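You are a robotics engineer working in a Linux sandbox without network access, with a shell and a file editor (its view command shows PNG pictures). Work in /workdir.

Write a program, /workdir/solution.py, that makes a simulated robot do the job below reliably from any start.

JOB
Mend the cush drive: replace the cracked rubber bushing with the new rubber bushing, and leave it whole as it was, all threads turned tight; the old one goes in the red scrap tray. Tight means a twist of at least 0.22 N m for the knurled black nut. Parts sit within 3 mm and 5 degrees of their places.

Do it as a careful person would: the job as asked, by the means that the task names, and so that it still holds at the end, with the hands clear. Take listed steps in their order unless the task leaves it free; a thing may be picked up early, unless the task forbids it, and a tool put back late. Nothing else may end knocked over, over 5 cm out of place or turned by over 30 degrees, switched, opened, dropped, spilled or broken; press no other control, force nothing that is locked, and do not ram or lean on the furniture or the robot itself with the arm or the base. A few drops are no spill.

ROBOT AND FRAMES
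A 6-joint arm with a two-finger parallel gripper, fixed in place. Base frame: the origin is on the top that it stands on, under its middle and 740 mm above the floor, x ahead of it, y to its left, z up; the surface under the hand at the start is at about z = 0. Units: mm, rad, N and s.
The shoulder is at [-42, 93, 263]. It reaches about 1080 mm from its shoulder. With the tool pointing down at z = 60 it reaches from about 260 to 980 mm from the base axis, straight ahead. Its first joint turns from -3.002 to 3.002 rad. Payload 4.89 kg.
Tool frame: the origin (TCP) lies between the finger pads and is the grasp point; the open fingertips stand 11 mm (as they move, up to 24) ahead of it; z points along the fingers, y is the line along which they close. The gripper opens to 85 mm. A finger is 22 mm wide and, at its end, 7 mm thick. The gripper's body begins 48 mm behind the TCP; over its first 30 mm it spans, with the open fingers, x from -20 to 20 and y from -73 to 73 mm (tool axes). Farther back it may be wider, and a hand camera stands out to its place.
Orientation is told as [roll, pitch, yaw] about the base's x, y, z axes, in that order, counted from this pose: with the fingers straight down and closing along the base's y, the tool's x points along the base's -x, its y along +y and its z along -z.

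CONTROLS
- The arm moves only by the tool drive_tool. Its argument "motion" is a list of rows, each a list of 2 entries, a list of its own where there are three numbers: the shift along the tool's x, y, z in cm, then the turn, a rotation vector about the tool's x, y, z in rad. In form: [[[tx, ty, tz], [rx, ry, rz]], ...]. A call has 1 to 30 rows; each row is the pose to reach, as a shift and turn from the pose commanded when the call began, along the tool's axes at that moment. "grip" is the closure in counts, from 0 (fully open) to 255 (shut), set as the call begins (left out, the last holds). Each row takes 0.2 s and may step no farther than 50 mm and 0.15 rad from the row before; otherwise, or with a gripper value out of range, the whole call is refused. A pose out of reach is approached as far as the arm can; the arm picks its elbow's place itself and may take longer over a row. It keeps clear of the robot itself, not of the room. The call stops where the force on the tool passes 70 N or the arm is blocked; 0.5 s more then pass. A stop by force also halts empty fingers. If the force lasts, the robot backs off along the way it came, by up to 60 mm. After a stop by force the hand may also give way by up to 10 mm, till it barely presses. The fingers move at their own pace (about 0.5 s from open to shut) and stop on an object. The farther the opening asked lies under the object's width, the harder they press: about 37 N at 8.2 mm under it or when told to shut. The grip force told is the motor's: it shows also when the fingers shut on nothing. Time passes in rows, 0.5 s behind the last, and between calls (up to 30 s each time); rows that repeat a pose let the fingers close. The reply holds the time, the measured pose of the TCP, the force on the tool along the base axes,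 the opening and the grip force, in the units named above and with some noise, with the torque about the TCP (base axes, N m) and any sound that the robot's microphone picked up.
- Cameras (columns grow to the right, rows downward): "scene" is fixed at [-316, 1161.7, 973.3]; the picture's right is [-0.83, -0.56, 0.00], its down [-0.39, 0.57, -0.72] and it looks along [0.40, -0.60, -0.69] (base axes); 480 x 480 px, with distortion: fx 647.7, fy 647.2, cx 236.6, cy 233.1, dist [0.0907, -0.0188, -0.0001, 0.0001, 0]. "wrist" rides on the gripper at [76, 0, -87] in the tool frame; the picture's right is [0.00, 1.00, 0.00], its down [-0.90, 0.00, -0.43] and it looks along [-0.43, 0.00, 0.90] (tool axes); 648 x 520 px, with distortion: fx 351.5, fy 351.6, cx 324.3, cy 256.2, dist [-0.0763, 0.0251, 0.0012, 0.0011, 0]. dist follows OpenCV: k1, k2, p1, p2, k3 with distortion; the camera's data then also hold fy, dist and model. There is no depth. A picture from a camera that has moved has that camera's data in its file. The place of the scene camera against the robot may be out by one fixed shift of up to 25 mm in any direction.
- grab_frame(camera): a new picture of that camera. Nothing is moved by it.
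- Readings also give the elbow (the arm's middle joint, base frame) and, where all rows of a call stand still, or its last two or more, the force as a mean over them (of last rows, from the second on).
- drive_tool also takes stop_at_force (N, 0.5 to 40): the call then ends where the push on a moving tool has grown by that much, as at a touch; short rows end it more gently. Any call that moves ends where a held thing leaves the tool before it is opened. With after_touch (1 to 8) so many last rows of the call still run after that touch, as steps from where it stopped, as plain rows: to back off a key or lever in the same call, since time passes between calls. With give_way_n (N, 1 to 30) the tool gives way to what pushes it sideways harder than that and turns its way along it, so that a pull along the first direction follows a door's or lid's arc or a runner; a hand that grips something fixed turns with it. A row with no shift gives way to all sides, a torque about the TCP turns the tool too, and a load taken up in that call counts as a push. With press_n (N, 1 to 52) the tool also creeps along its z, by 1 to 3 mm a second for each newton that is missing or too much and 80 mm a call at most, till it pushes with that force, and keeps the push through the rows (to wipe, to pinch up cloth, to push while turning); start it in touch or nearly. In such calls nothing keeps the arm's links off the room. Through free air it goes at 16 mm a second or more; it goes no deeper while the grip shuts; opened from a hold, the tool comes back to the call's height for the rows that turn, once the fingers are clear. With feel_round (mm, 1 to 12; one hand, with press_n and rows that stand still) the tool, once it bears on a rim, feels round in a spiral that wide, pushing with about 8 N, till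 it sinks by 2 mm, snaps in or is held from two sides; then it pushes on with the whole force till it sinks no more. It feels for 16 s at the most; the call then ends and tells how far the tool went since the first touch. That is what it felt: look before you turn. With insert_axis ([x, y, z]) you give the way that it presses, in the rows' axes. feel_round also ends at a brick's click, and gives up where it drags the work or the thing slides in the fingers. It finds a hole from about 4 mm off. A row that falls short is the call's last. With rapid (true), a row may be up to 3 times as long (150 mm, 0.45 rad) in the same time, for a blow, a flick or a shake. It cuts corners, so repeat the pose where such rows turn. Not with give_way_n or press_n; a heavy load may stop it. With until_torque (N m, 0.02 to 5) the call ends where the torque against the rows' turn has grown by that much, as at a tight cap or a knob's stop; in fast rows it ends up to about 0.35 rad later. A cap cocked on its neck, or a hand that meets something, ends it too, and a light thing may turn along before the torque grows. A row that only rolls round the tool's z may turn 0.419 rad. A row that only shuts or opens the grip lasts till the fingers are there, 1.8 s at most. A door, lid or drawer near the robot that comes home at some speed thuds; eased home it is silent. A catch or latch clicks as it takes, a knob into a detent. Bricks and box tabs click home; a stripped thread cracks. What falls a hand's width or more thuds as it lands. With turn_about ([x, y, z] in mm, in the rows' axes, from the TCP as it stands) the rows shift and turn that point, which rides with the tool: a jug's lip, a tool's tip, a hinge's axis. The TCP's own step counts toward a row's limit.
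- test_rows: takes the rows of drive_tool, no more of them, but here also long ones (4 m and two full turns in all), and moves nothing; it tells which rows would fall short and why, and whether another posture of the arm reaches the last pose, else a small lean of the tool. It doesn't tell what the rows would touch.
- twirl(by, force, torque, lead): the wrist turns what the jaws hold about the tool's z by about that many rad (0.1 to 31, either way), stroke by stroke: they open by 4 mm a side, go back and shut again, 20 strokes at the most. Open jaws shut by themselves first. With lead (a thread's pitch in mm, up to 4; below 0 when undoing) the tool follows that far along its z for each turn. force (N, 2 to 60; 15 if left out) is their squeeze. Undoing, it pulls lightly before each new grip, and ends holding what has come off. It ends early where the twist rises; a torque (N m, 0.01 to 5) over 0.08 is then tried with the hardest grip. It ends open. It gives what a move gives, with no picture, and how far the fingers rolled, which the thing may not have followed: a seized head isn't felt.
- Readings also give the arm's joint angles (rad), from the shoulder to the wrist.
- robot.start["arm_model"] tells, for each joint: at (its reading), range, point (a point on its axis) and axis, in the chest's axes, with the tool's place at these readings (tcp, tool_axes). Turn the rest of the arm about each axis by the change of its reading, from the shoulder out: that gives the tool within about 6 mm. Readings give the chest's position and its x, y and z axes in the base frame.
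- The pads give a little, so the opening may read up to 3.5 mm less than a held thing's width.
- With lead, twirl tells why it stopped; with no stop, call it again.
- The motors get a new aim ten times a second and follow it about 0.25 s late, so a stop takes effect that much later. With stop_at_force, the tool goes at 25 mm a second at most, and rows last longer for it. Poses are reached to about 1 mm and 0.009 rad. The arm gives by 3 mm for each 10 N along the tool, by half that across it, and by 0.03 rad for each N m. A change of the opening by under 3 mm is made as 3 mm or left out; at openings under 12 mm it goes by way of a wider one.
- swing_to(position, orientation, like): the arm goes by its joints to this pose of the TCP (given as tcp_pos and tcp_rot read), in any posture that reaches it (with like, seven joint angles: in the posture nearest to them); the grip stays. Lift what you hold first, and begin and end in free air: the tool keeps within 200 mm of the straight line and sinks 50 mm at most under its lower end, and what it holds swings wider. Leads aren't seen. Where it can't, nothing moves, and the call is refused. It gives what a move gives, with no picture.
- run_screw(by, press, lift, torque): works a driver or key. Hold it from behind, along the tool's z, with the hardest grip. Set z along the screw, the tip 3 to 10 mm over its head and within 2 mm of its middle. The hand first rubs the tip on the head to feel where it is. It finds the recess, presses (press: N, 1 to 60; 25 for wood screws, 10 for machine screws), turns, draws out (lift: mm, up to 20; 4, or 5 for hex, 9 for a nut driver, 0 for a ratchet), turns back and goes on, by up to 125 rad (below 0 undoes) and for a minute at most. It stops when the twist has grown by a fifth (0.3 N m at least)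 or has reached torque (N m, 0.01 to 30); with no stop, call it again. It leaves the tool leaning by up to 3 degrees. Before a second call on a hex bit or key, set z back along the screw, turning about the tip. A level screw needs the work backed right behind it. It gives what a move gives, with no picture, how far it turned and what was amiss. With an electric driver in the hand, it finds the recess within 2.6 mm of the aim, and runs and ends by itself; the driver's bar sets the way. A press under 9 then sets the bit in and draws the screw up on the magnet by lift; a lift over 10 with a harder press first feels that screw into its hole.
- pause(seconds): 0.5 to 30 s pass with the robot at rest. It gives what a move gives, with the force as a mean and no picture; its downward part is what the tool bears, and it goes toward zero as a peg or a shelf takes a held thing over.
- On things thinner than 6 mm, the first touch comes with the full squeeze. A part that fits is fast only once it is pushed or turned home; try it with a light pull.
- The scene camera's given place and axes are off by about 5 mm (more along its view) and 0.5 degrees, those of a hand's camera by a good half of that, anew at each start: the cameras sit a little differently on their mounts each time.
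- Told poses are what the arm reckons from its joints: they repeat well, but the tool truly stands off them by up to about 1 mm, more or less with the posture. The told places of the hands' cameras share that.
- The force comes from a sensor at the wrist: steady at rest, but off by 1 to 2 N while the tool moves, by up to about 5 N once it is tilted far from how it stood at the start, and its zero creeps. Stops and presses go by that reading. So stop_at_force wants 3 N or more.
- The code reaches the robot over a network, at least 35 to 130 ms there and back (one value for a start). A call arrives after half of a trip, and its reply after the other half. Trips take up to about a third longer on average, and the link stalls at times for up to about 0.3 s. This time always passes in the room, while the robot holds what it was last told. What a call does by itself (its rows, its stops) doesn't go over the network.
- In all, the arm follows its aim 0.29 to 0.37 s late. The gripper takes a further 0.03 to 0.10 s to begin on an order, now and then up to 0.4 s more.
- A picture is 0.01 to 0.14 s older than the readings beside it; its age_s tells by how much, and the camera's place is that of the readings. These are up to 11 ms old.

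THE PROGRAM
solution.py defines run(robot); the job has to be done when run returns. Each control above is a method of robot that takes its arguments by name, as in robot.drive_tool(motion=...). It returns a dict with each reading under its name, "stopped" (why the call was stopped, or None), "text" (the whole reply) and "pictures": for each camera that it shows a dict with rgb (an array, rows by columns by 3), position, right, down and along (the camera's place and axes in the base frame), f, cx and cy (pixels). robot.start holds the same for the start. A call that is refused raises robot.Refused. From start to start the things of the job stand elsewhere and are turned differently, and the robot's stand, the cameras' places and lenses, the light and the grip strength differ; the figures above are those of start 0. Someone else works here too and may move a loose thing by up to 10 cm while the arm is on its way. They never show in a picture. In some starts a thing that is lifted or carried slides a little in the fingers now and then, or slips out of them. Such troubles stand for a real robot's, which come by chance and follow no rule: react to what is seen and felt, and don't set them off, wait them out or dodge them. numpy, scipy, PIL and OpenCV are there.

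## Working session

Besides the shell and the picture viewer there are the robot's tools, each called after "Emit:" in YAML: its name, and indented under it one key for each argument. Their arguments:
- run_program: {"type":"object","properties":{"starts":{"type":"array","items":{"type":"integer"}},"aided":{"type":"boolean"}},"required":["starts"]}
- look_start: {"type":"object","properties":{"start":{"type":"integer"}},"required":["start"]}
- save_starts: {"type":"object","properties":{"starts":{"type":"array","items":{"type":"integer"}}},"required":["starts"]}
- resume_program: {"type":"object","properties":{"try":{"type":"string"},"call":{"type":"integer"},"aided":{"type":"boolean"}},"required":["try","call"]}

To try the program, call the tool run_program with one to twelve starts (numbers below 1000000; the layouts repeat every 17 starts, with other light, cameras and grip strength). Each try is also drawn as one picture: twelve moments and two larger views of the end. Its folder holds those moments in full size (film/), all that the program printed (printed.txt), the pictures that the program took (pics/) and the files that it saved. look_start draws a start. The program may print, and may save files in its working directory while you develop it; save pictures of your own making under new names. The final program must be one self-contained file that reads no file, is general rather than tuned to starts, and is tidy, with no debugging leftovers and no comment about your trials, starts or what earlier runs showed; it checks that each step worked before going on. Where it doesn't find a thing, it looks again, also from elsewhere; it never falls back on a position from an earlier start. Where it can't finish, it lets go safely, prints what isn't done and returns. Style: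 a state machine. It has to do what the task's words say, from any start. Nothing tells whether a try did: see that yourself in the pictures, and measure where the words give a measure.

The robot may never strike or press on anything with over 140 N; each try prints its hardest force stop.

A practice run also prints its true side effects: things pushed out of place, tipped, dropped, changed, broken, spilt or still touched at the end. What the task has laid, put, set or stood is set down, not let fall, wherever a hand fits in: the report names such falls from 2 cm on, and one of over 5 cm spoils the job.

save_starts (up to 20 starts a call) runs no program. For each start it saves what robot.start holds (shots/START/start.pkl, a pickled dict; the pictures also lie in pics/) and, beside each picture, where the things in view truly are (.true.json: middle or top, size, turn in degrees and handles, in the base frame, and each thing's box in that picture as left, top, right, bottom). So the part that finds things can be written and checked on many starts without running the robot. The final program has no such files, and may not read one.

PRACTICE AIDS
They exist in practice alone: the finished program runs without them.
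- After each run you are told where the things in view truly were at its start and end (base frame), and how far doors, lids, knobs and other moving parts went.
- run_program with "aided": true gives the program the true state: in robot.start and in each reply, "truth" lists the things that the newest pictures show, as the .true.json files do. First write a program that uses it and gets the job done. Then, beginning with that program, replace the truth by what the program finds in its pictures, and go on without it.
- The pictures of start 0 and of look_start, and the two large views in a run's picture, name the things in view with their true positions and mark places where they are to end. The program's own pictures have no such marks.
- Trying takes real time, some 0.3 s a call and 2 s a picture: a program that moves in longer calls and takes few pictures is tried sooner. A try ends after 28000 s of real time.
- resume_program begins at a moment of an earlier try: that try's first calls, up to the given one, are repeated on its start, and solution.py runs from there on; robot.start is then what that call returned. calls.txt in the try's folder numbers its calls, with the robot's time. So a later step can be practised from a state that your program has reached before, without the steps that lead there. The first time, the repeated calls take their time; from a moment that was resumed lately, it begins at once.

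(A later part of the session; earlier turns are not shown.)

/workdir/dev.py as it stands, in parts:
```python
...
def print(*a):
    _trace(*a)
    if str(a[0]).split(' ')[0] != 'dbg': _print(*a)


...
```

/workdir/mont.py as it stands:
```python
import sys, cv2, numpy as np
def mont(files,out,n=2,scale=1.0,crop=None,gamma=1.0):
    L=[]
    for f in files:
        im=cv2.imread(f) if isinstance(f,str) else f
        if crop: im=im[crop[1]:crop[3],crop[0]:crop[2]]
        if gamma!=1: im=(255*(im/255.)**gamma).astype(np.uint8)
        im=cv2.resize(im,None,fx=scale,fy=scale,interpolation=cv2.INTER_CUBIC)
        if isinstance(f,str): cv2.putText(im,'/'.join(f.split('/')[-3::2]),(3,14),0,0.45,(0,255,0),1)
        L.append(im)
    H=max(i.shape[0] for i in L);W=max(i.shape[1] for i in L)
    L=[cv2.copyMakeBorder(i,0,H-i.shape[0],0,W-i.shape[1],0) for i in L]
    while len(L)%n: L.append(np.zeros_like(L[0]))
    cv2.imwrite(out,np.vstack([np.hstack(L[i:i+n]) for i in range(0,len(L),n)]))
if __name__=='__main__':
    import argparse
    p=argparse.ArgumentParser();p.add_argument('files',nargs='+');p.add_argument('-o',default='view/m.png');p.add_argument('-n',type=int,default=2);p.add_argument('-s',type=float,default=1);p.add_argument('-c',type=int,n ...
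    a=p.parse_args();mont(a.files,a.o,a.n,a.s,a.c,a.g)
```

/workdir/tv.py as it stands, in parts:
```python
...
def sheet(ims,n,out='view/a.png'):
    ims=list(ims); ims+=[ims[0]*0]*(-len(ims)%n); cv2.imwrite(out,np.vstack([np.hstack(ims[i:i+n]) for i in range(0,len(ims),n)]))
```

```bash
cd /workdir; cat src/b_vision.py
```

```text
# ---------------------------------------------------------------------------------------------------- seeing

def recent_property(method):
    """A property whose value is kept for the last few objects only, as it takes much memory."""
    return property(lru_cache(maxsize=6)(method))


class View:
    """A picture with its camera. The colour maps run from 0 to 1 and are reckoned against the bench's wood."""

    def __init__(self, picture, position=None):
        self.rgb = np.asarray(picture['rgb'])
        self.focal = np.array([picture['f'], picture.get('fy', picture['f'])])
        self.centre = np.array([picture['cx'], picture['cy']])
        self.distortion = np.asarray(picture.get('dist', np.zeros(5)), float)
        axes = np.column_stack([picture['right'], picture['down'], picture['along']])
        self.axes = self.told_axes = Rotation.from_matrix(axes).as_matrix()
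        self.position = self.told_position = np.array(picture['position'] if position is None else position, float)
        self.last_row = self.rgb.shape[0] - 1
        self.change = None

    def remount(self, error):
        """Corrects the camera's place by a shift and a turn, both in its own axes."""
        self.position = self.told_position + self.told_axes @ error[:3]
        self.axes = self.told_axes @ Rotation.from_rotvec(error[3:]).as_matrix()
        return self

    def project(self, points):
        local = (np.asarray(points, float) - self.position) @ self.axes
        depth = np.maximum(local[..., 2], 1e-3)
        x, y = np.clip(local[..., 0] / depth, -1.5, 1.5), np.clip(local[..., 1] / depth, -1.5, 1.5)
        k1, k2, p1, p2, k3 = self.distortion
        r2 = x * x + y * y
        gain = 1 + r2 * (k1 + r2 * (k2 + r2 * k3))
        bent = [x * gain + 2 * p1 * x * y + p2 * (r2 + 2 * x * x), y * gain + 2 * p2 * x * y + p1 * (r2 + 2 * y * y)]
        return np.stack(bent, -1) * self.focal + self.centre

    def sample(self, image, points):
        """The image's values at points in space, and whether each of them is in sight above the fingers."""
        pixels = self.project(points)
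        column, row = pixels[..., 0], pixels[..., 1]
        seen = (column >= 0) & (column <= self.rgb.shape[1] - 1) & (row >= 0) & (row <= self.last_row)
        return ndimage.map_coordinates(image, [row, column], order=1, mode='nearest'), seen

    @property
    def smooth(self):
        return cv2.GaussianBlur(self.rgb.astype(np.float32), (0, 0), 0.7) + 4

    @cached_property
    def wood_colour(self):
        red, green, blue = self.smooth[:int(self.last_row):2, ::2].reshape(-1, 3).T
        wood = (abs(np.log(red / green) - 0.29) < 0.19) & (abs(np.log(green / blue) - 0.4) < 0.22) & (green > 45)
        if wood.sum() < 200:
            wood[:] = True
        return np.median(green[wood]) * np.float32([np.median((red / green)[wood]), 1, np.median((blue / green)[wood])])

    @recent_property
    def tone(self):
        """Redness, yellowness and lightness, each 0 on plain wood."""
        red, green, blue = np.log(self.smooth / self.wood_colour).transpose(2, 0, 1)
        return red - green, green - blue, np.log(self.smooth.sum(2) / self.wood_colour.sum())

    @recent_property
    def channels(self):
        """LIGHT and WARMTH, scaled so that a clear edge is a step of 1 or more in either."""
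        red, _, blue = (self.smooth / self.wood_colour).transpose(2, 0, 1)
        return 9 * np.sqrt(blue), 10 * (red - 0.56 * blue)

    @property
    def red(self):
        return ramp(self.tone[0], 0.35, 0.55)

    @recent_property
    def gold(self):
        """Yellower than any mix of wood and grey, which holds in a glare too."""
        return ramp(self.tone[1] - 1.4 * self.tone[0], 0.19, 0.33) * (1 - self.red)

    @recent_property
    def plain(self):
        """Black, grey, white or blue: anything colder or much darker than wood."""
        cold = ramp(self.tone[0] + self.tone[1], -0.17, -0.33)
        dark = ramp(self.tone[2], -0.7, -1.0)
        return np.maximum(cold, dark) * (1 - self.red) * (1 - self.gold)

    @property
    def wood(self):
        return (1 - self.red) * (1 - self.gold) * (1 - self.plain)

    @property
    def brown(self):
        """Wood, or rubber that has perished."""
        return ramp(self.tone[0] + self.tone[1], -0.5, -0.38) * (1 - self.red) * (1 - self.gold)

    def compare(self, before, colour, body):
        """Maps where a colour is new since an earlier picture from the same place, or lies within a body's outline."""
        column, row = self.project(body[0]) - before.project(body[0])
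        old, new = ndimage.shift(before.tone, (0, row, column), order=1, mode='nearest'), np.array(self.tone)
        beyond = np.maximum(new - ndimage.maximum_filter(old, (1, 3, 3)), ndimage.minimum_filter(old, (1, 3, 3)) - new)
        change = ramp(np.max([beyond[0], beyond[1], 0.4 * beyond[2]], 0), 0.08, 0.2).astype(np.float32)
        cv2.fillConvexPoly(change, cv2.convexHull(self.project(body).round().astype(np.int32)), 1)
        self.change = change * getattr(self, colour)


def ring_mean(views, colour, places, z, radii):
    """For each place of a grid, the mean of a colour on a level ring round it, and how much of the ring shows."""
    step = places[1, 0, 0] - places[0, 0, 0]
    total = count = 0
    for view in views:
        values, seen = view.sample(getattr(view, colour), at_height(places, z))
        total, count = total + values * seen, count + seen
    kernel = ring_kernel(*radii, step)
    kernel /= kernel.sum()
    mean, shown = (cv2.filter2D(field.astype(np.float32), -1, kernel, borderType=cv2.BORDER_CONSTANT)
                   for field in (total / np.maximum(count, 1), count > 0))
    return mean / np.maximum(shown, 0.05), shown


def peaks(score, places, least, apart, most=4):
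    """The places of the highest scores, best first."""
    score, found = score.copy(), []
    while len(found) < most and score.max() >= least:
        found.append(places[np.unravel_index(score.argmax(), score.shape)])
        score[distance(places, found[-1]) < apart] = -1
    return found


def sprocket_places(view, centre, reach, foot, step=3.0, least=0.45):
    """Places where a gold disc of the sprocket's size shows."""
    places = grid(centre, reach + 90, step)
    inside, shown = ring_mean([view], 'gold', places, foot + DISC_HEIGHT, CARRIER.face)
    outside, _ = ring_mean([view], 'gold', places, foot + DISC_HEIGHT, (70, 88))
    return peaks((inside - outside) * ramp(shown, 0.2, 0.7), places, least, 80)


OUTWARD = at_height(heading(np.linspace(0, TURN, 48, endpoint=False)), 0)


def bolt_places(xy, yaw):
    return xy + BOLT_CIRCLE * heading(yaw + QUARTER * (np.arange(4) + 0.5))


def find_bolts(view, xy, foot):
    """The carrier's yaw (within a quarter turn) and the points in space of those bolt heads that show."""
    z = foot + BOLT_HEIGHT
    yaws = np.linspace(0, QUARTER, 45, endpoint=False)
    heads = np.array([bolt_places(xy, yaw) for yaw in yaws])[:, :, None, None] + grid((0, 0), 5, 2.5)
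    gold, seen = view.sample(view.gold, at_height(heads, z))
    yaw = yaws[((1 - gold) * seen).sum((1, 2, 3)).argmax()]
    bolts = {}
    for index, place in enumerate(bolt_places(xy, yaw)):
        for reach in (13, 11, 11):
            patch = grid(place, 15, 0.4)
            yellowness, seen = view.sample(view.tone[1], at_height(patch, z))
            radius = distance(patch, place)
            head, round_it = np.percentile(yellowness[radius < 7], 25), np.median(yellowness[abs(radius - 13) < 2])
            weight = ramp(yellowness, 0.4 * head + 0.6 * round_it, 0.6 * head + 0.4 * round_it - 1e-6)
            weight *= radius < reach
            if round_it - head < 0.25 or not seen[radius < 9].all():
                break
            place = np.tensordot(weight, patch, 2) / weight.sum()
        else:
            if 90 < weight.sum() * 0.4 ** 2 < 260:
                bolts[index] = at_height(place, z)
    return yaw, bolts


def carrier_pose(view, xy, foot):
    """The carrier's middle and its yaw within a quarter turn, from its bolts; None if too few of them show."""
    yaw, bolts = find_bolts(view, xy, foot)
    if len(bolts) < 3:
        return None
    heads = np.array(list(bolts.values()))[:, :2]
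    fit = least_squares(lambda pose: (bolt_places(pose[:2], pose[2])[list(bolts)] - heads).ravel(), [*xy, yaw])
    return (fit.x[:2], fit.x[2]) if abs(fit.fun).max() < 1.5 else None


def fit_leaning(views, guesses):
    """Fits the carrier, in any attitude, to the gold in several views; None if it doesn't fit.

    A pose, guessed or found, is the middle of the hub's top and the carrier's axis.
    """
    rings = ((12, 0, 0), (17, 0, 0), (27, -7, 1), (54, -5, 1), (60, -5, 1), (72, -6, 0), (78, -6, 0))
    model = np.concatenate([radius * OUTWARD + [0, 0, z] for radius, z, _ in rings])
    wanted = np.repeat([gold for *_, gold in rings], len(OUTWARD))

    def misses(values, images):
        points = values[:3] + Rotation.from_rotvec([*values[3:], 0]).apply(model)
        samples = [view.sample(image, points) for view, image in zip(views, images)]
        return np.concatenate([np.where(seen, gold - wanted, 0.2) for gold, seen in samples])

    poses = [np.r_[hub, np.cross([0, 0, 1], axis)[:2]] for hub, axis in guesses]
    for blur in 8, 3, 1.2:
        images = [cv2.GaussianBlur(view.gold, (0, 0), blur) for view in views]
        fits = [least_squares(misses, pose, args=[images], x_scale=[5, 5, 5, 0.1, 0.1], max_nfev=25) for pose in poses]
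        fits.sort(key=lambda fit: fit.cost)
        poses = [fit.x for fit in fits[:4]]
    best = fits[0]
    axis = Rotation.from_rotvec([*best.x[3:], 0]).apply([0, 0, 1.0])
    misfit = np.mean(best.fun.reshape(len(views), -1) ** 2, 1).max()
    print('dbg leaning', round(misfit, 3), round(np.mean(best.fun ** 2), 3), best.x[:3], round(np.degrees(np.arccos(axis[2])), 1), round(np.degrees(direction(axis))), 'centre', best.x[:3] - 21 * axis)
    return (best.x[:3], axis) if misfit < 0.2 and axis[2] > 0.4 else None


def fit_camera(sightings, xy, yaw):
    """Fits the hand camera's mounting error and the drive's place to bolt heads seen from several sides.

    A sighting is a view, the bolt's number and its pixel. Gives the error, xy, yaw and the miss in pixels.
    """
    spread = np.array([3, 3, 3, 0.006, 0.006, 0.006])

    def misses(values):
        bolts = at_height(bolt_places(values[6:8], values[8]), CARRIER.seat + BOLT_HEIGHT)
        pixels = [view.remount(values[:6]).project(bolts[index]) - pixel for view, index, pixel in sightings]
        return np.concatenate(pixels + [0.3 * values[:6] / spread])

    fit = least_squares(misses, np.r_[np.zeros(6), xy, yaw], loss='soft_l1', f_scale=0.4,
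                        x_scale=np.r_[spread, 3, 3, 0.02])
    return fit.x[:6], fit.x[6:8], fit.x[8], np.median(abs(fit.fun))


def edge_support(view, edges, feet):
    """How clearly a part's edges show, from -1 to 1, for each of several places of its foot."""
    support = []
    for edge in edges:
        middles = feet[..., None, :] + [0, 0, edge.height]
        inner, outer = (view.sample(view.channels[edge.channel], middles + (edge.radius + side) * OUTWARD)[0]
                        for side in (-0.9, 0.9))
        support.append(np.tanh(edge.sign * (outer - inner)).mean(-1))
    return np.mean(support, 0)


def match_edges(view, shape, foot, reach):
    """Looks within reach of a point for the foot of a part. Gives it and the share of its edges that show."""
    feet = at_height(grid(foot[:2], reach, 0.8), foot[2]).reshape(-1, 3)
    return fit_edges(view, shape, feet[edge_support(view, shape.edges, feet).argmax()])


def on_seat(views, shape, seat):
    """The height of the foot of a part that is on its seat, home or not; None if it is not there."""
    feet = np.stack([at_height(grid(seat, 2, 1.0), z) for z in np.arange(shape.seat - 3, shape.entry + 3, 0.5)])
    support = np.mean([edge_support(view, shape.on_axle or shape.edges, feet) for view in views], 0)
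    print('dbg seat', round(support.max(), 2), feet[np.unravel_index(support.argmax(), support.shape)] - [*seat, shape.seat])
    return feet[..., 2].flat[support.argmax()] if support.max() > 0.55 else None


def fit_edges(view, shape, foot):
    """Moves a part's foot sideways till its edges lie on the steepest slopes in the picture."""
    for reach in (3.0, 2.0):
        steps = np.arange(-reach - 0.5, reach + 0.6, 0.25)
        between = steps[2:-2]
        found = []
        for edge in shape.edges:
            offset = edge.radius * OUTWARD + [0, 0, edge.height]
            pixel = view.project(foot + offset)
            along = view.project(foot + offset + 0.1 * np.cross([0, 0, 1], OUTWARD)) - pixel
            normal = along[:, ::-1] * [-1, 1] / distance(along, 0)[:, None]
            line = pixel[:, None] + steps[:, None] * normal[:, None]
            profile = ndimage.map_coordinates(view.channels[edge.channel], [line[..., 1], line[..., 0]], order=1,
                                              mode='nearest')
            slope = edge.sign * (profile[:, 4:] - profile[:, :-4])
            steepest = slope.max(1)
            weight = np.maximum(slope - 0.75 * steepest[:, None], 0)
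            weight *= abs(between - between[slope.argmax(1), None]) < 1.6
            target = pixel + normal * (weight @ between / (weight.sum(1) + 1e-9))[:, None]
            found.append((offset, normal, target, steepest > 0.25))
        offsets, normals, targets, clear = map(np.concatenate, zip(*found))
        if clear.sum() < 8:
            return foot, 0.0
        fit = least_squares(lambda move: ((view.project(foot + [*move, 0] + offsets) - targets) * normals).sum(1)[clear],
                            [0, 0], loss='cauchy', f_scale=0.6)
        foot = foot + [*fit.x, 0]
    return foot, np.sum(abs(fit.fun) < 1.2) / len(clear)


def blobs(view, shape, centre, reach):
    """Places on the bench with a plain patch of about this part's size."""
    places = grid(centre, reach + 30, 2.0 if reach < 200 else 3.0)
    inside, shown = ring_mean([view], 'plain', places, 0.7 * shape.height, (0, shape.face[1]))
    outside, _ = ring_mean([view], 'plain', places, 0.7 * shape.height, (shape.radius + 7, shape.radius + 19))
    return peaks((inside - outside) * (shown > 0.95) * (distance(places, centre) < reach), places, 0.18, 26, most=8)


def amid_wood(view, xy, radius):
    """Whether the bench's wood shows round most of a thing of this radius."""
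    wood, seen = view.sample(view.wood, at_height(xy + (radius + 18) * heading(EVERY_WAY), 0))
    return seen.mean() > 0.6 and wood[seen].mean() > 0.55


def outline_match(view, shape, xy, yaw=None):
    """Slides the outline of a part, lying with this yaw or else upright, over the picture near xy.

    Gives how well it parts plain colour from the rest, from -1 to 1, and the best place for it.
    """
    middle = at_height(xy, shape.height / 2 if yaw is None else shape.radius)
    axes = np.eye(3) if yaw is None else Rotation.from_euler('yz', [-QUARTER, yaw]).as_matrix()
    boss_radius, boss_height = shape.boss or (shape.radius, 0)
    outline = np.zeros((81, 81), np.uint8)
    for radius, ends in (boss_radius, (0, boss_height)), (shape.radius, (boss_height, shape.height)):
        rims = np.concatenate([radius * OUTWARD + [0, 0, z - shape.height / 2] for z in ends]) @ axes.T
        rays = middle + rims - view.position
        level = rims[:, :2] - rays[:, :2] * rims[:, 2:] / rays[:, 2:]
        cv2.fillConvexPoly(outline, cv2.convexHull(((level[:, ::-1] + 40) * 16).astype(np.int32)), 1, shift=4)
    border = cv2.dilate(outline, np.ones((3, 3), np.uint8), iterations=4) - outline
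    places = grid(xy, 54, 1.0)
    plain = view.sample(view.plain, at_height(places, middle[2]))[0].astype(np.float32)
    match = cv2.matchTemplate(plain, (outline / outline.sum() - border / border.sum()).astype(np.float32), cv2.TM_CCORR)
    return match.max(), places[40:-40, 40:-40][np.unravel_index(match.argmax(), match.shape)]


def boss_shadow(view, foot):
    """How dark a band runs across the nut's face on the camera's side, as it does if the boss is on top."""
    arc = heading(direction(view.position - foot) + np.linspace(-0.8, 0.8, 15))
    points = at_height(foot[:2] + np.arange(10, 15.6, 0.5)[:, None, None] * arc, foot[2] + NUT.height)
    return np.ptp(np.median(view.sample(view.tone[2], points)[0], 1))


def face_tone(view, shape, foot):
    """Median warmth and lightness of a part's top face."""
    radii = np.linspace(shape.face[0] + 0.8, shape.face[1] - 0.8, 4)[:, None, None]
    return tone_at(view, at_height(foot[:2] + radii * heading(EVERY_WAY), foot[2] + shape.height))


def tone_at(view, points):
    redness, yellowness, lightness = (np.median(view.sample(channel, points)[0]) for channel in view.tone)
    return redness + yellowness, lightness


def make_out(view, shape, xy):
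    """How the small part near xy stands or lies on the bench; None if the thing there is something else."""
    foot, share = max((match_edges(view, model, at_height(xy, 0), 16)
                       for model in ([NUT, INVERTED_NUT] if shape is NUT else [shape])), key=lambda match: match[1])
    if share > 0.6:
        inverted = shape is NUT and boss_shadow(view, foot) > 0.27
        sighting = Sighting(foot[:2], Stance.INVERTED if inverted else Stance.UPRIGHT)
        warmth, lightness = face_tone(view, shape, foot)
    else:
        matches = [(*outline_match(view, shape, xy, yaw), yaw) for yaw in np.linspace(0, TURN, 36, endpoint=False)]
        match, middle, yaw = max(matches, key=lambda candidate: candidate[0])
        sighting = Sighting(middle, Stance.LYING, yaw) if match > 0.6 else None
        warmth, lightness = tone_at(view, at_height(grid(middle, 4, 1.0), 2 * shape.radius - 1))
        print('dbg lying', round(match, 2))
    print('dbg make_out', round(share, 2), round(warmth, 2), round(lightness, 2), sighting)
    return sighting if warmth < -0.1 and (lightness > -0.7 if shape.pale else lightness < -0.1) else None


def find_stray(views, drive):
    """The middle of a small thing that has come into the compared views, on the drive or beside it; or None."""
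    best, middle = 0.45, None
    for z in range(12, 125, 6):
        places = grid(drive, 400 if z < 20 else DRIVE_RADIUS + 45, 3.0)
        away = distance(places, drive)
        inside, shown = ring_mean(views, 'change', places, z, (0, 14))
        outside, _ = ring_mean(views, 'change', places, z, (26, 36))
        score = (inside - outside) * (shown > 0.9) * (away > 50 if z < 20 else (away > 20) & (away < DRIVE_RADIUS + 15))
        if score.max() > best:
            best, middle = score.max(), at_height(places[np.unravel_index(score.argmax(), score.shape)], z)
    print('dbg stray', round(best, 2), middle)
    return middle


def find_tray(views, centre, reach):
    """The corners of the largest red patch, if it has a tray's size; else None."""
    step = 3.0
    places = grid(centre, reach, step)
    red, shown = ring_mean(views, 'red', places, 20, (0, step))
    labels, count = ndimage.label(ndimage.binary_fill_holes((red > 0.5) & (shown > 0.5)))
    if not count:
        return None
    box = cv2.minAreaRect(places[labels == np.bincount(labels[labels > 0]).argmax()].astype(np.float32))
    return cv2.boxPoints(box) if min(box[1]) > 80 and max(box[1]) < 190 else None


def inset(corners, xy):
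    """How far a place lies inside an outline; below 0 if it is outside."""
    return -np.inf if corners is None else cv2.pointPolygonTest(corners, (float(xy[0]), float(xy[1])), True)
```

```bash
cd /workdir; cat mk.py; cat dev.py; cat /tmp/p4.py; cat tr.sh; cat /tmp/ed.py; cat tv.py; ls runs | tail -30
```

```text
"""mk.py [final] | [stop=STATE] [resume=runs/xxx:call] [patch=file]"""
import sys, glob
src=''.join(open(f).read() for f in sorted(glob.glob('/workdir/src/*.py')))
a=dict(x.split('=') if '=' in x else (x,1) for x in sys.argv[1:])
if 'final' not in a:
    cfg=''
    if 'stop' in a: cfg+=f"_STOP_AT = {a['stop']!r}\n"
    if 'drop' in a:
        n,seed,*p=a['drop'].split(','); cfg+=f"_DROP = {dict(n=int(n),seed=int(seed),p=dict(zip(['nut','collar','sprocket carrier','cracked bushing','new bushing'],map(float,p))))!r}\n"
    if 'resume' in a:
        r,c=a['resume'].split(':'); f=glob.glob(f'/workdir/runs/{r}*/**/state_{c}.txt',recursive=True)[0]
        cfg+=f"_RESUME = ({c}, {open(f).read()!r})\n"
    src+=open('/workdir/dev.py').read().replace('#CONFIG\n',cfg)
    if 'patch' in a: src+='\n'+open(a['patch']).read()
compile(src,'s','exec'); open('/workdir/solution.py','w').write(src); print(len(src.split('\n')),'lines')


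# ======== development wrapper ========
import json as _json, pickle as _pickle, base64 as _b64, zlib as _zlib, time as _time, traceback as _tb
np.set_printoptions(precision=1, suppress=True, linewidth=200)
_STOP_AT = None
_RESUME = None
_DROP = None
#CONFIG
_TRACE = open('trace.txt', 'w')
_print = print


def _trace(*a):
    _print(*a, file=_TRACE, flush=True)


def print(*a):
    _trace(*a)
    if str(a[0]).split(' ')[0] != 'dbg': _print(*a)


_NAMES = {'nut': 'knurled black nut', 'collar': 'axle collar', 'sprocket carrier': 'gold sprocket carrier',
          'cracked bushing': 'cracked rubber bushing', 'new bushing': 'new rubber bushing'}


class _Spy:
    def __init__(s, robot):
        s.r = robot; s.start = robot.start; s.Refused = robot.Refused; s.n = _RESUME[0] if _RESUME else 0
        s.job = None; s.state = ''; s.last = robot.start; s.log = open('log.jsonl', 'w'); s.moves = open('moves.jsonl', 'w')
        s.rng = np.random.default_rng(int(np.asarray(robot.start['pictures']['wrist']['rgb'])[::40, ::40].sum()) + (_DROP or {}).get('seed', 0)) if robot.start.get('pictures') and 'wrist' in robot.start['pictures'] else np.random.default_rng(1)
        s.drop_in = None; s.drops = 0

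    def raw(s, **kw):
        s.n += 1
        return s.r.drive_tool(**kw)

    def inject(s, kw):
        """Test rig for the recovery: lets the part fall somewhere on its way."""
        j = s.job
        if s.drop_in is None or not j.arm.holding or set(kw) != {'motion'}: return None
        P = np.array([[0, 0, 0]] + [m[0] for m in kw['motion']]) * 10
        D = np.cumsum(np.linalg.norm(np.diff(P, axis=0), axis=1))
        if D[-1] < s.drop_in:
            s.drop_in -= D[-1]; return None
        k = int(np.searchsorted(D, s.drop_in)); f = (D[k] - s.drop_in) / max(np.linalg.norm(P[k + 1] - P[k]), 1e-6)
        last = [((P[k + 1] * (1 - f) + P[k] * f) / 10).tolist(), kw['motion'][k][1]]
        r = s.raw(motion=kw['motion'][:k] + [last, last])
        near = distance(r['tcp_pos'][:2], j.axle) < 110
        tilt = s.rng.uniform(0, 0.9) * (j.part is not j.carrier) * (r['tcp_pos'][2] > (170 if near else 70)) * (s.rng.random() < _DROP.get('tilt', .7))
        rows = [[[0, 0, 0], [0, float(a), 0]] for a in np.linspace(0, tilt, 8)[1:]]
        if tilt: s.raw(motion=rows)
        s.raw(motion=[[[0, 0, 0], [0, 0, 0]]] * 3, grip=closure(r['width'] + 8))
        if tilt: s.raw(motion=[[m[0], [0, -m[1][1], 0]] for m in rows])
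        r = dict(s.raw(motion=[[[0, 0, 0], [0, 0, 0]]], grip=255)); r['stopped'] = 'rig'
        s.drop_in = None; s.drops += 1
        print(f"RIG dropped {j.part.name} at r{distance(r['tcp_pos'][:2], j.axle):.0f} foot{r['tcp_pos'][2] - j.hang:.0f} tilt{tilt:.2f}")
        return r

    def __getattr__(s, name):
        def call(**kw):
            r = s.inject(kw) if name == 'drive_tool' and _DROP else None
            if r is None:
                s.n += 1
                r = getattr(s.r, name)(**kw)
            j = s.job
            if name == 'grab_frame':
                T = r.get('truth', [])
                s.log.write(_json.dumps(dict(n=s.n, state=s.state, part=j.part.name, goal=j.goal.name, cam=kw['camera'],
                    tcp=list(s.last['tcp_pos']), rot=list(s.last['tcp_rot']), width=s.last['width'], err=list(j.arm.camera_error),
                    off=list(j.arm.camera_offset), hang=j.hang, axle=None if j.axle is None else list(j.axle), yaw=j.drive_yaw,
                    pocket=None if j.pocket is None else list(j.pocket), moves=len(j.moves), truth=T), default=float) + '\n')
                s.log.flush()
                me = [t for t in T if t['name'] == _NAMES[j.part.name]]
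                _trace(f'  {s.n} PIC', *[(t['centre'], t['yaw'], t['tilt']) for t in me])
            else:
                s.last = r
                s.moves.write(_json.dumps(dict(n=s.n, state=s.state, part=j.part.name, tcp=r['tcp_pos'], rot=r['tcp_rot'], w=r['width'], held=j.arm.holding,
                    truth={t['name']: [t['centre'], t['yaw'], t['tilt']] for t in r.get('truth', []) if 'centre' in t}), default=float) + '\n'); s.moves.flush()
                extra = [l[:230] for l in r['text'].split('\n') if not l.startswith(('chest', 'elbow', 'joint', 'clock', 'tcp_', 'contact_f', 'mean f', 'torque', 'width', 'finger_f', 'stopped in row', 'stops so far'))]
                st = r['stopped']
                st = '' if not st else 'TOUCH' if 'changed by as much' in st else 'TORQUE' if 'torque grew' in st else st
                o = {k: v for k, v in kw.items() if k != 'motion'}
                _trace(f"  {s.n} t{r['clock']} {len(kw.get('motion', []))}r {o or ''} p{r['tcp_pos']} r{r['tcp_rot']} q{r['joint angles'][-1]:.1f} F{r.get('mean force', r['contact_force'])} T{r['torque'][2]} w{r['width']} {st} {extra or ''}".replace(', ', ','))
            return r
        return call


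def run(robot):
    spy = _Spy(robot)
    if _RESUME:
        job = Job.__new__(Job); job.__dict__, armdict = _load(_RESUME[1]); state = State.NEXT_MOVE
        job.robot = spy; job.arm = Arm.__new__(Arm); job.arm.__dict__ = armdict; job.arm.robot = spy
        if 'tcp_pos' in robot.start: job.arm.reply = robot.start
        spy.last = job.arm.reply; spy.job = job
        job.take_stock(job.look_round()); job.views_before = job.views
    else:
        job = Job(spy); state = State.FIND_DRIVE
    spy.job = job
    for st in State:
        name = st.name.lower()
        if hasattr(job, name):
            def wrapped(f=getattr(job, name), st=st):
                p = job.part
                if st is State.NEXT_MOVE:
                    if not job.arm.holding: open(f'state_{spy.n}.txt', 'w').write(_dump(job))
                    _trace(f'-- {p.name} {p.place.name} {p.stance.name} {p.xy} foot {p.foot:.1f} yaw {np.degrees(p.yaw):.0f} goal {job.goal.name} tries {p.tries} (after call {spy.n})')
                else:
                    spy.state = st.name
                    _trace(f'== {st.name} {p.name} (after call {spy.n})')
                    if _STOP_AT and st.name == _STOP_AT: return State.DONE
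                    spy.drop_in = None
                    if _DROP and st.name in ('PARK', 'SCRAP', 'FIT') and spy.drops < _DROP['n'] and p.tries < 10 and spy.rng.random() < _DROP['p'].get(p.name, 0):
                        spy.drop_in = spy.rng.uniform(5, 230) + (100 if st.name == 'FIT' and p is not job.new else 0)
                t0 = _time.process_time()
                out = f()
                if _time.process_time() - t0 > 6: _trace('dbg cpu', round(_time.process_time() - t0, 1))
                if st is State.SURVEY:
                    _trace('axle', job.axle.round(2).tolist(), 'yaw', round(np.degrees(job.drive_yaw), 2), 'cam', job.arm.camera_error[:3], job.arm.camera_error[3:] * 1000, 'tray', None if job.tray is None else job.tray.mean(0), 'new', job.new.xy)
                return out
            setattr(job, name, wrapped)
    try:
        job.run(state)
    except Exception:
        print(_tb.format_exc())


def _dump(job):
    def enc(v):
        if isinstance(v, Part): return ('P', job.parts.index(v))
        if isinstance(v, Place): return ('L', v.name)
        if isinstance(v, (list, tuple)): return ('l' if isinstance(v, list) else 't', [enc(x) for x in v])
        if isinstance(v, (View, Bench)): return ('v', None)
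        return ('v', v)
    parts = [{k: (x.name if isinstance(x, Enum) else [NUT, COLLAR, CARRIER, BUSHING].index(x) if isinstance(x, Shape) else x) for k, x in p.__dict__.items()} for p in job.parts]
    d = {k: enc(v) for k, v in job.__dict__.items() if k not in ('robot', 'arm') and not callable(v)}
    arm = {k: v for k, v in job.arm.__dict__.items() if k != 'robot'}
    arm['reply'] = {k: v for k, v in arm['reply'].items() if k not in ('pictures', 'truth')}
    return _b64.b64encode(_zlib.compress(_pickle.dumps((parts, d, arm)))).decode()


def _load(text):
    parts, d, arm = _pickle.loads(_zlib.decompress(_b64.b64decode(text)))
    P = [Part(**{**p, 'shape': [NUT, COLLAR, CARRIER, BUSHING][p['shape']], 'place': Place[p['place']], 'stance': Stance[p['stance']]}) for p in parts]
    def dec(e):
        k, v = e
        if k == 'P': return P[v]
        if k == 'L': return Place[v]
        if k in 'lt': return (list if k == 'l' else tuple)(dec(x) for x in v)
        return v
    return {k: dec(v) for k, v in d.items()}, arm
# practice experiment: where do small parts end when they fall over the drive?
_N = [0]
_WAY = np.array([(4, 140), (36, 140), (46, 103), (90, 103)], float)
def _exp_fit(job):
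    arm, part, rng = job.arm, job.part, job.arm.robot.rng
    x = direction(job.tray.mean(0) - job.axle); x += wrap(job.drive_yaw - x, QUARTER)
    k = int(rng.integers(0, 3)); side = x + QUARTER * k
    r = rng.choice([rng.uniform(9, 35), rng.uniform(58, 84)]); foot = 140 if r < 40 else 103
    xy = job.axle + r * heading(side)
    job.carry(job.axle, 146, side if k == 1 else job.easiest(job.axle, side + np.array([0, np.pi])))
    arm.move(at_height(xy, 146 + job.hang)); arm.move(at_height(xy, foot + job.hang))
    arm.open_to(arm.width + 8, rise=0); arm.roll(0, hold=4); part.place = Place.LOST; part.xy = xy
    job.withdraw(); job.robot.pause(seconds=4)
    _N[0] += 1; part.tries = 0; job.snags = []
    seen = None
    st = job.review()
    for l in open('log.jsonl').readlines()[-12:]:
        for t in _json.loads(l)['truth']:
            if t['name'] == _NAMES[part.name] and _json.loads(l)['n'] > job.robot.n - 22: seen = t
    if seen is None:
        seen = next((t for t in job.robot.r.grab_frame(camera='scene').get('truth', []) if t['name'] == _NAMES[part.name]), None); job.robot.n += 1
    A = np.array([heading(x), heading(x + QUARTER)])
    out = None if seen is None else ((A @ (np.array(seen['centre'][:2]) - job.axle)).round().tolist(), seen['centre'][2], seen['tilt'])
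    print('dbg EXP', part.name, 'side', 90 * k, 'r', round(r), out)
    if _N[0] >= 11: return State.DONE
    if seen is not None and (seen['centre'][2] < -20 or not arm.reaches(np.array(seen['centre'][:2]))): return _exp_lost(job)
    if part.place is Place.HOME: part.place = Place.PERCHED
    return st
def _exp_lost(job):
    print('dbg EXP gone', job.part.name)
    if job.part is job.nut: return State.DONE
    job.collar.place = Place.LOST; job.moves[:] = [(job.nut, Place.HOME)]; job.withdraw(); job.take_stock(job.look_round()); job.views_before = job.views
    return State.NEXT_MOVE
_init = Job.__init__
def _exp_init(job, robot):
    _init(job, robot); job.moves = [(job.nut, Place.BENCH), (job.collar, Place.BENCH), (job.collar, Place.HOME)]
Job.__init__, Job.fit, Job.give_up, Job.MOST_TRIES = _exp_init, _exp_fit, _exp_lost, 11
#!/bin/bash
# tr.sh RUN [FROM]: the trace without the moves of reviews
awk "/${2:-==}/,0" runs/$1*/trace.txt | awk '/== REVIEW/{r=1} /^== [^R]|^--/{r=0} !(r && /^  [0-9]/)' | grep -v "dbg lying" | sed "s/stopped in row/row/; s/'stop_at_force'/'f'/" | cut -c1-${3:-170}
import sys
def rep(f, a, b, n=1):
    p='/workdir/src/'+f; s=open(p).read()
    assert s.count(a)==n, (f, s.count(a), a[:70])
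    open(p,'w').write(s.replace(a,b))
"""offline helpers"""
import json, glob, pickle, numpy as np, cv2, os
np.set_printoptions(precision=2,suppress=True,linewidth=170)
_src=''.join(open(f).read() for f in sorted(glob.glob('/workdir/src/[a-y]_*.py')))
exec(compile(_src,'main','exec'))
def loadpic(path):
    path=path.replace('.png','')
    d=json.load(open(path+'.json')); d['rgb']=cv2.imread(path+'.png')[:,:,::-1].copy(); return d
def truth(s):
    return {t['name']:t for f in ('scene','wrist') for t in json.load(open(f'/workdir/shots/{s}/pics/000_{f}.true.json'))['things']}
def classes(v):
    im=np.zeros(v.rgb.shape,np.float32)
    for k,c in (('wood',(60,90,130)),('red',(0,0,255)),('gold',(0,220,255)),('plain',(255,255,255))):
        im+=getattr(v,k)[...,None]*np.array(c,np.float32)
    return np.clip(im,0,255).astype(np.uint8)
from mont import mont
SH={'nut':NUT,'collar':COLLAR,'sprocket carrier':CARRIER,'cracked bushing':BUSHING,'new bushing':BUSHING,'':NUT}
NAMES = {'nut': 'knurled black nut', 'collar': 'axle collar', 'sprocket carrier': 'gold sprocket carrier','cracked bushing': 'cracked rubber bushing', 'new bushing': 'new rubber bushing','':'knurled black nut'}
def runlog(r):
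    d=glob.glob(f'/workdir/runs/{r}*')[0] if not os.path.isdir(r) else r
    L=[json.loads(l) for l in open(d+'/log.jsonl')]
    F=[f for f in sorted(glob.glob(d+'/pics/*.png')) if not os.path.basename(f).startswith('000')][-len(L):]
    for l,f in zip(L,F): l['file']=f
    for l in L: l['dir']=d; l['T']={t['name']:t for t in l['truth']}
    return {l['n']:l for l in L}
def getview(l,err=None):
    pic=loadpic(l['file'])
    tcp=np.array(l['tcp']); v=View(pic,tcp+View(pic).axes@np.array(l['off']))
    v.last_row=v.project(tcp+tool_axes(*l['rot'])@[13,0,FINGERTIPS])[1]
    return v.remount(np.array(l['err'] if err is None else err))
def over(v,shape,feet,half=55,s=4,g=.7):
    c=v.project(feet[0]+[0,0,shape.height/2 if shape is not CARRIER else 42]).round().astype(int); im=cv2.copyMakeBorder(v.rgb[...,::-1],200,200,200,200,0)
    im=im[c[1]+200-half:c[1]+200+half,c[0]+200-half:c[0]+200+half]; im=cv2.resize((255*(im/255.)**g).astype(np.uint8),None,fx=s,fy=s,interpolation=cv2.INTER_CUBIC)
    for foot,col in zip(feet,((0,255,0),(0,0,255),(255,0,0))):
        for e,o in [(e,OUTWARD) for e in shape.edges]:
            for u in (v.project(foot+e.radius*o+[0,0,e.height])-c+half+.5)*s-.5: cv2.circle(im,(int(round(u[0])),int(round(u[1]))),1,col,-1)
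    return im

def radii(v,sh,foot):
    out=[]
    for e in sh.edges:
        r=np.arange(e.radius-2,e.radius+2,.1); p=np.array([v.sample(v.channels[e.channel],foot+x*OUTWARD+[0,0,e.height])[0] for x in r])
        d=e.sign*(p[4:]-p[:-4]); out.append(round(float(np.median(r[2:-2][d.argmax(0)])),2))
    return out
def crop(l,c3,half=45,size=240,g=.7,img=None):
    v=getview(l); c=v.project(np.array(c3,float)).round().astype(int); c=np.clip(c,-100,700)
    im=cv2.copyMakeBorder(v.rgb[...,::-1] if img is None else img(v),300,300,300,300,0)[c[1]+300-half:c[1]+300+half,c[0]+300-half:c[0]+300+half]
    return cv2.resize((255*(im/255.)**g).astype(np.uint8),(size,size),interpolation=cv2.INTER_CUBIC)
def sheet(ims,n,out='view/a.png'):
    ims=list(ims); ims+=[ims[0]*0]*(-len(ims)%n); cv2.imwrite(out,np.vstack([np.hstack(ims[i:i+n]) for i in range(0,len(ims),n)]))
034_start28
034_start29
035_start30
035_start31
035_start32
035_start33
035_start34
035_start35
035_start36
035_start37
035_start38
036_start39
036_start40
036_start41
036_start42
036_start43
036_start44
036_start45
036_start46
036_start47
037_start30
037_start31
037_start33
037_start35
037_start37
037_start39
037_start40
037_start44
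037_start45
037_start46
```

```bash
cd /workdir; cat /tmp/a6.py; python3 /tmp/a6.py 037 2>&1 | cut -c1-200 | head -90
```

```text
import glob,re,json,os,sys,numpy as np
for d in sorted(sum([glob.glob(f'/workdir/runs/{p}*') for p in sys.argv[1:]],[])):
    T=open(d+'/trace.txt').read().split('\n')
    al=[l for l in T if l.startswith('axle')][0]; ax=np.array(json.loads(re.search(r'\[.*?\]',al).group()))
    tr=np.array([float(x) for x in re.search(r'tray \[(.*?)\]',al).group(1).split()]); yaw=float(re.search(r'yaw (\S+)',al).group(1))
    a=np.degrees(np.arctan2(*(tr-ax)[::-1])); a=np.radians(a+(yaw-a+45)%90-45); A=np.array([[np.cos(a),np.sin(a)],[-np.sin(a),np.cos(a)]])
    f=lambda p:(A@(np.array(p[:2])-ax)).round().astype(int).tolist()
    last=None; prev=None
    for i,l in enumerate(T):
        if 'PIC (' in l: last=eval(l.split('PIC ')[1].split(') (')[0].rstrip(')')+')')
        if l.startswith('== FISH_OUT'):
            j=i+1
            while j<len(T)-1 and not T[j].startswith(('--','==')): j+=1
            g=[x for x in T[i:j] if "'grip': 255" in x] or [x for x in T[i:j] if ' p[' in x][-1:]
            p=json.loads(re.search(r' p(\[.*?\])',g[0]).group(1)); r=json.loads(re.search(r' r(\[.*?\])',g[0]).group(1)); w=re.search(r' w(\S+)',g[0]).group(1)
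            res=[x.split(': ',1)[1][:22] for x in T[i:j] if x.startswith('FISH_OUT')]
            foot=re.search(r'foot (\S+)',T[i-1]).group(1)
            if res or '-a' in os.environ.get('O','') or abs(float(w)-28)>9:
                print(d[-2:],l.split()[2],l.split()[-1],'true',f(last[0]),last[0][2],'tilt',last[2],'| est',f(p),foot,'tcpz',p[2],'yaw',round((np.degrees(r[2]-a)+180)%360-180),'w',w,res)
31 collar 347) true [-1, 87] 14.0 tilt 29 | est [-1, 89] 4.0 tcpz 28.5 yaw -90 w 26.0 ['it sticks']
31 collar 372) true [-1, 85] 14.0 tilt 31 | est [-1, 90] 4.0 tcpz 81.1 yaw -150 w 0.0 ['the fingers missed it']
31 collar 397) true [-1, 85] 14.0 tilt 31 | est [0, 89] 4.0 tcpz 72.1 yaw -60 w 0.0 ['the fingers missed it']
31 collar 421) true [-1, 85] 14.0 tilt 31 | est [0, 89] 4.0 tcpz 81.3 yaw -150 w 0.0 ['the fingers missed it']
31 collar 446) true [-1, 85] 14.0 tilt 31 | est [-1, 89] 4.0 tcpz 111.1 yaw -44 w 46.8 ['stopped in row 9: the ']
31 collar 467) true [-1, 85] 14.0 tilt 31 | est [-1, 88] 4.0 tcpz 111.2 yaw -44 w 46.8 ['stopped in row 9: the ']
33 nut 251) true [2, 92] 17.0 tilt 90 | est [6, 96] 4.0 tcpz 24.7 yaw -105 w 14.0 []
33 nut 1111) true [-134, -89] 17.0 tilt 90 | est [-118, 255] 4.0 tcpz 69.6 yaw 60 w 0.0 ['the fingers missed it']
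33 nut 1280) true [63, 154] 10.0 tilt 0 | est [153, 102] 0.0 tcpz 26.7 yaw 120 w 0.0 ['the fingers missed it']
33 nut 1307) true [59, 153] 10.0 tilt 0 | est [150, 102] 0.0 tcpz 26.9 yaw 165 w 0.0 ['the fingers missed it']
33 nut 1333) true [63, 122] 10.0 tilt 0 | est [144, 105] 0.0 tcpz 26.6 yaw 90 w 0.0 ['the fingers missed it']
33 nut 1362) true [50, 124] 10.0 tilt 0 | est [128, 108] 0.0 tcpz 26.5 yaw 150 w 0.0 ['the fingers missed it']
33 nut 1389) true [51, 114] 10.0 tilt 0 | est [-11, 384] 0.0 tcpz 76.8 yaw 150 w 0.0 ['the fingers missed it']
33 nut 1415) true [51, 108] 10.0 tilt 0 | est [135, 97] 4.0 tcpz 26.8 yaw -120 w 0.0 ['the fingers missed it']
35 collar 96) true [-152, -40] 7.0 tilt 0 | est [-117, 28] 0.0 tcpz 24.0 yaw 0 w 25.2 ['the part slipped out o']
35 collar 187) true [-7, 56] 105.0 tilt 88 | est [-5, 57] 94.0 tcpz 114.3 yaw 90 w 24.8 ['the part slipped out o']
35 nut 398) true [131, -8] 17.0 tilt 90 | est [136, -9] 0.0 tcpz 28.0 yaw 135 w 3.2 ['the fingers missed it']
35 nut 421) true [98, -13] 7.0 tilt 0 | est [97, -13] 4.0 tcpz 51.5 yaw 150 w 0.0 ['the fingers missed it']
35 nut 445) true [95, -26] 7.0 tilt 0 | est [93, -25] 10.0 tcpz 72.4 yaw -150 w 0.0 ['the fingers missed it']
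35 nut 470) true [95, -26] 7.0 tilt 0 | est [96, -24] 10.0 tcpz 100.4 yaw 120 w 0.0 ['the fingers missed it']
35 nut 493) true [95, -26] 7.0 tilt 0 | est [94, -25] 10.0 tcpz 52.1 yaw 150 w 0.0 ['the fingers missed it']
35 nut 517) true [97, -58] 7.0 tilt 0 | est [96, -57] 4.0 tcpz 45.6 yaw 135 w 0.0 ['the fingers missed it']
37 collar 204) true [-151, -57] 13.0 tilt 90 | est [-149, -55] 0.0 tcpz 23.9 yaw -15 w 18.0 []
37 collar 247) true [-133, 126] 13.0 tilt 90 | est [-134, 129] 0.0 tcpz 23.9 yaw 0 w 18.0 []
37 collar 291) true [-150, -64] 13.0 tilt 90 | est [-148, -62] 0.0 tcpz 24.1 yaw -30 w 18.0 []
37 collar 334) true [-134, 127] 13.0 tilt 90 | est [-133, 129] 0.0 tcpz 24.0 yaw 0 w 18.0 []
37 collar 377) true [-148, -66] 13.0 tilt 90 | est [-146, -63] 0.0 tcpz 23.9 yaw -30 w 18.0 []
37 collar 420) true [-144, 127] 13.0 tilt 90 | est [-143, 130] 0.0 tcpz 24.0 yaw 0 w 18.0 []
37 collar 463) true [-130, -75] 13.0 tilt 90 | est [-129, -74] 0.0 tcpz 23.9 yaw -15 w 18.0 []
37 collar 627) true [-153, -62] 13.0 tilt 90 | est [-149, -61] 0.0 tcpz 24.2 yaw -30 w 18.0 []
37 collar 670) true [-142, 127] 13.0 tilt 90 | est [-142, 129] 0.0 tcpz 23.8 yaw 0 w 18.0 []
37 collar 714) true [-153, -62] 13.0 tilt 90 | est [-150, -61] 0.0 tcpz 23.7 yaw -30 w 18.0 []
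37 collar 757) true [-135, 128] 13.0 tilt 90 | est [-134, 129] 0.0 tcpz 24.0 yaw 0 w 18.0 []
37 collar 801) true [-154, -62] 13.0 tilt 90 | est [-152, -61] 0.0 tcpz 23.9 yaw -30 w 18.0 []
37 collar 844) true [-131, 127] 13.0 tilt 90 | est [-131, 128] 0.0 tcpz 24.1 yaw 0 w 18.0 []
37 collar 888) true [-143, -68] 13.0 tilt 90 | est [-141, -66] 0.0 tcpz 23.9 yaw -30 w 18.0 []
37 collar 931) true [-113, 127] 13.0 tilt 90 | est [-113, 129] 0.0 tcpz 24.0 yaw -15 w 18.0 []
37 collar 974) true [-148, -67] 13.0 tilt 90 | est [-146, -66] 0.0 tcpz 24.0 yaw -30 w 18.0 []
37 collar 1017) true [-133, 127] 13.0 tilt 90 | est [-131, 130] 0.0 tcpz 23.9 yaw 0 w 18.0 []
39 collar 230) true [128, 1] 9.0 tilt 180 | est [130, 1] 4.0 tcpz 54.4 yaw 120 w 0.0 ['the fingers missed it']
39 collar 253) true [119, -1] 9.0 tilt 180 | est [120, -2] 4.0 tcpz 54.2 yaw -164 w 0.0 ['the fingers missed it']
39 collar 344) true [-99, 14] 9.0 tilt 0 | est [-93, 14] 34.0 tcpz 52.1 yaw 16 w 0.0 ['the fingers missed it']
39 collar 368) true [-99, 14] 9.0 tilt 0 | est [-99, 14] 4.0 tcpz 75.0 yaw -59 w 0.0 ['the fingers missed it']
39 collar 393) true [-93, 19] 9.0 tilt 0 | est [-92, 19] 16.0 tcpz 105.3 yaw 46 w 46.0 ['stopped in row 8: the ']
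39 collar 414) true [-93, 19] 9.0 tilt 0 | est [-90, 17] 22.0 tcpz 103.5 yaw 45 w 0.0 ['the fingers missed it']
39 collar 438) true [-93, 19] 9.0 tilt 0 | est [-92, 19] 16.0 tcpz 48.8 yaw -29 w 0.0 ['the fingers missed it']
39 collar 463) true [-93, 22] 9.0 tilt 0 | est [-93, 20] 28.0 tcpz 105.4 yaw -74 w 0.0 ['the fingers missed it']
40 collar 718) true [101, -152] 13.0 tilt 90 | est [101, -152] 0.0 tcpz 24.1 yaw 180 w 18.0 []
40 collar 763) true [-159, 72] 13.0 tilt 90 | est [-159, 71] 0.0 tcpz 24.0 yaw 15 w 18.0 []
40 collar 922) true [98, -150] 9.0 tilt 0 | est [138, 324] 4.0 tcpz 51.9 yaw 90 w 0.0 ['the fingers missed it']
40 collar 950) true [98, -150] 9.0 tilt 0 | est [139, 324] 4.0 tcpz 78.9 yaw 180 w 0.0 ['the fingers missed it']
40 collar 977) true [98, -150] 9.0 tilt 0 | est [139, 328] 0.0 tcpz 74.0 yaw 120 w 0.0 ['the fingers missed it']
40 collar 1004) true [98, -150] 9.0 tilt 0 | est [139, 324] 4.0 tcpz 74.2 yaw 60 w 0.0 ['the fingers missed it']
44 collar 533) true [-144, 163] 13.0 tilt 90 | est [-142, 165] 4.0 tcpz 33.3 yaw 90 w 17.9 []
45 nut 684) true [-148, -74] 7.0 tilt 0 | est [-122, 330] 0.0 tcpz 76.7 yaw 105 w 0.0 ['the fingers missed it']
45 nut 711) true [-148, -74] 7.0 tilt 0 | est [55, 319] 4.0 tcpz 39.6 yaw 121 w 0.0 ['stopped in row 2: the ']
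45 nut 742) true [-148, -74] 7.0 tilt 0 | est [38, 318] 4.0 tcpz 24.0 yaw 135 w 8.8 ['the fingers missed it']
45 nut 804) true [-91, 9] 9.0 tilt 13 | est [-94, 342] 0.0 tcpz 81.5 yaw 90 w 0.0 ['the fingers missed it']
46 nut 593) true [-158, -11] 7.0 tilt 180 | est [62, 326] 4.0 tcpz 66.7 yaw 105 w 0.0 ['the fingers missed it']
46 nut 620) true [-158, -11] 7.0 tilt 180 | est [203, 340] 0.0 tcpz 79.0 yaw 90 w 0.0 ['the fingers missed it']
```

```bash
cd /workdir; cat > /tmp/v1.py <<'E'
import sys; sys.path.insert(0,'/workdir')
from tv import *
d=glob.glob('/workdir/runs/037_start31')[0]
F=sorted(glob.glob(d+'/pics/*.png')); print(len(F), F[-8:])
ims=[cv2.imread(f) for f in F[-6:]]
ims=[cv2.resize(i,(648,520)) for i in ims]
sheet(ims,3)
E
python3 /tmp/v1.py; cat shots/0/pics/000_scene.true.json | head -c 2500
```

```text
139 ['/workdir/runs/037_start31/pics/602_wrist.png', '/workdir/runs/037_start31/pics/620_wrist.png', '/workdir/runs/037_start31/pics/622_wrist.png', '/workdir/runs/037_start31/pics/624_wrist.png', '/workdir/runs/037_start31/pics/628_wrist.png', '/workdir/runs/037_start31/pics/630_wrist.png', '/workdir/runs/037_start31/pics/632_wrist.png', '/workdir/runs/037_start31/pics/635_wrist.png']
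{"time_s": 0.0, "things": [{"name": "new rubber bushing", "centre": [278.0, 594.0, 16.0], "size": [28.0, 28.0, 32.0], "yaw": -83.0, "tilt": 0, "foot_top_z": [0.0, 32.0], "box": [129, 286, 146, 308]}, {"name": "black rubber bushing", "centre": [125.0, 630.0, 61.0], "size": [28.0, 28.0, 32.0], "yaw": -90.0, "tilt": 0, "foot_top_z": [45.0, 77.0], "box": [182, 329, 196, 336]}, {"name": "gold sprocket carrier", "centre": [155.0, 600.0, 78.0], "size": [138.0, 138.0, 42.0], "yaw": -90.0, "tilt": 0, "foot_top_z": [57.0, 99.0], "box": [145, 273, 224, 334]}, {"name": "axle collar", "centre": [155.0, 600.0, 108.0], "size": [26.0, 26.0, 18.0], "yaw": -90.0, "tilt": 0, "foot_top_z": [99.0, 117.0], "box": [176, 295, 192, 304]}, {"name": "knurled black nut", "centre": [155.0, 600.0, 124.0], "size": [34.0, 34.0, 14.0], "yaw": -90.0, "tilt": 0, "foot_top_z": [117.0, 131.0], "box": [173, 280, 193, 298]}, {"name": "red scrap tray inside", "top": [140.0, 390.0, 4.0], "size": [124.0, 94.0], "yaw": -90.0}, {"name": "leaflet", "centre": [474.0, 552.0, 133.0], "size": [420.0, 193.0, 265.0], "yaw": -81.0, "tilt": 0, "foot_top_z": [0.0, 265.0], "box": [-13, 92, 169, 338]}, {"name": "red scrap tray", "centre": [140.0, 390.0, 15.0], "size": [140.0, 110.0, 30.0], "yaw": -90.0, "tilt": 0, "foot_top_z": [0.0, 30.0], "box": [213, 228, 296, 301]}]}
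```

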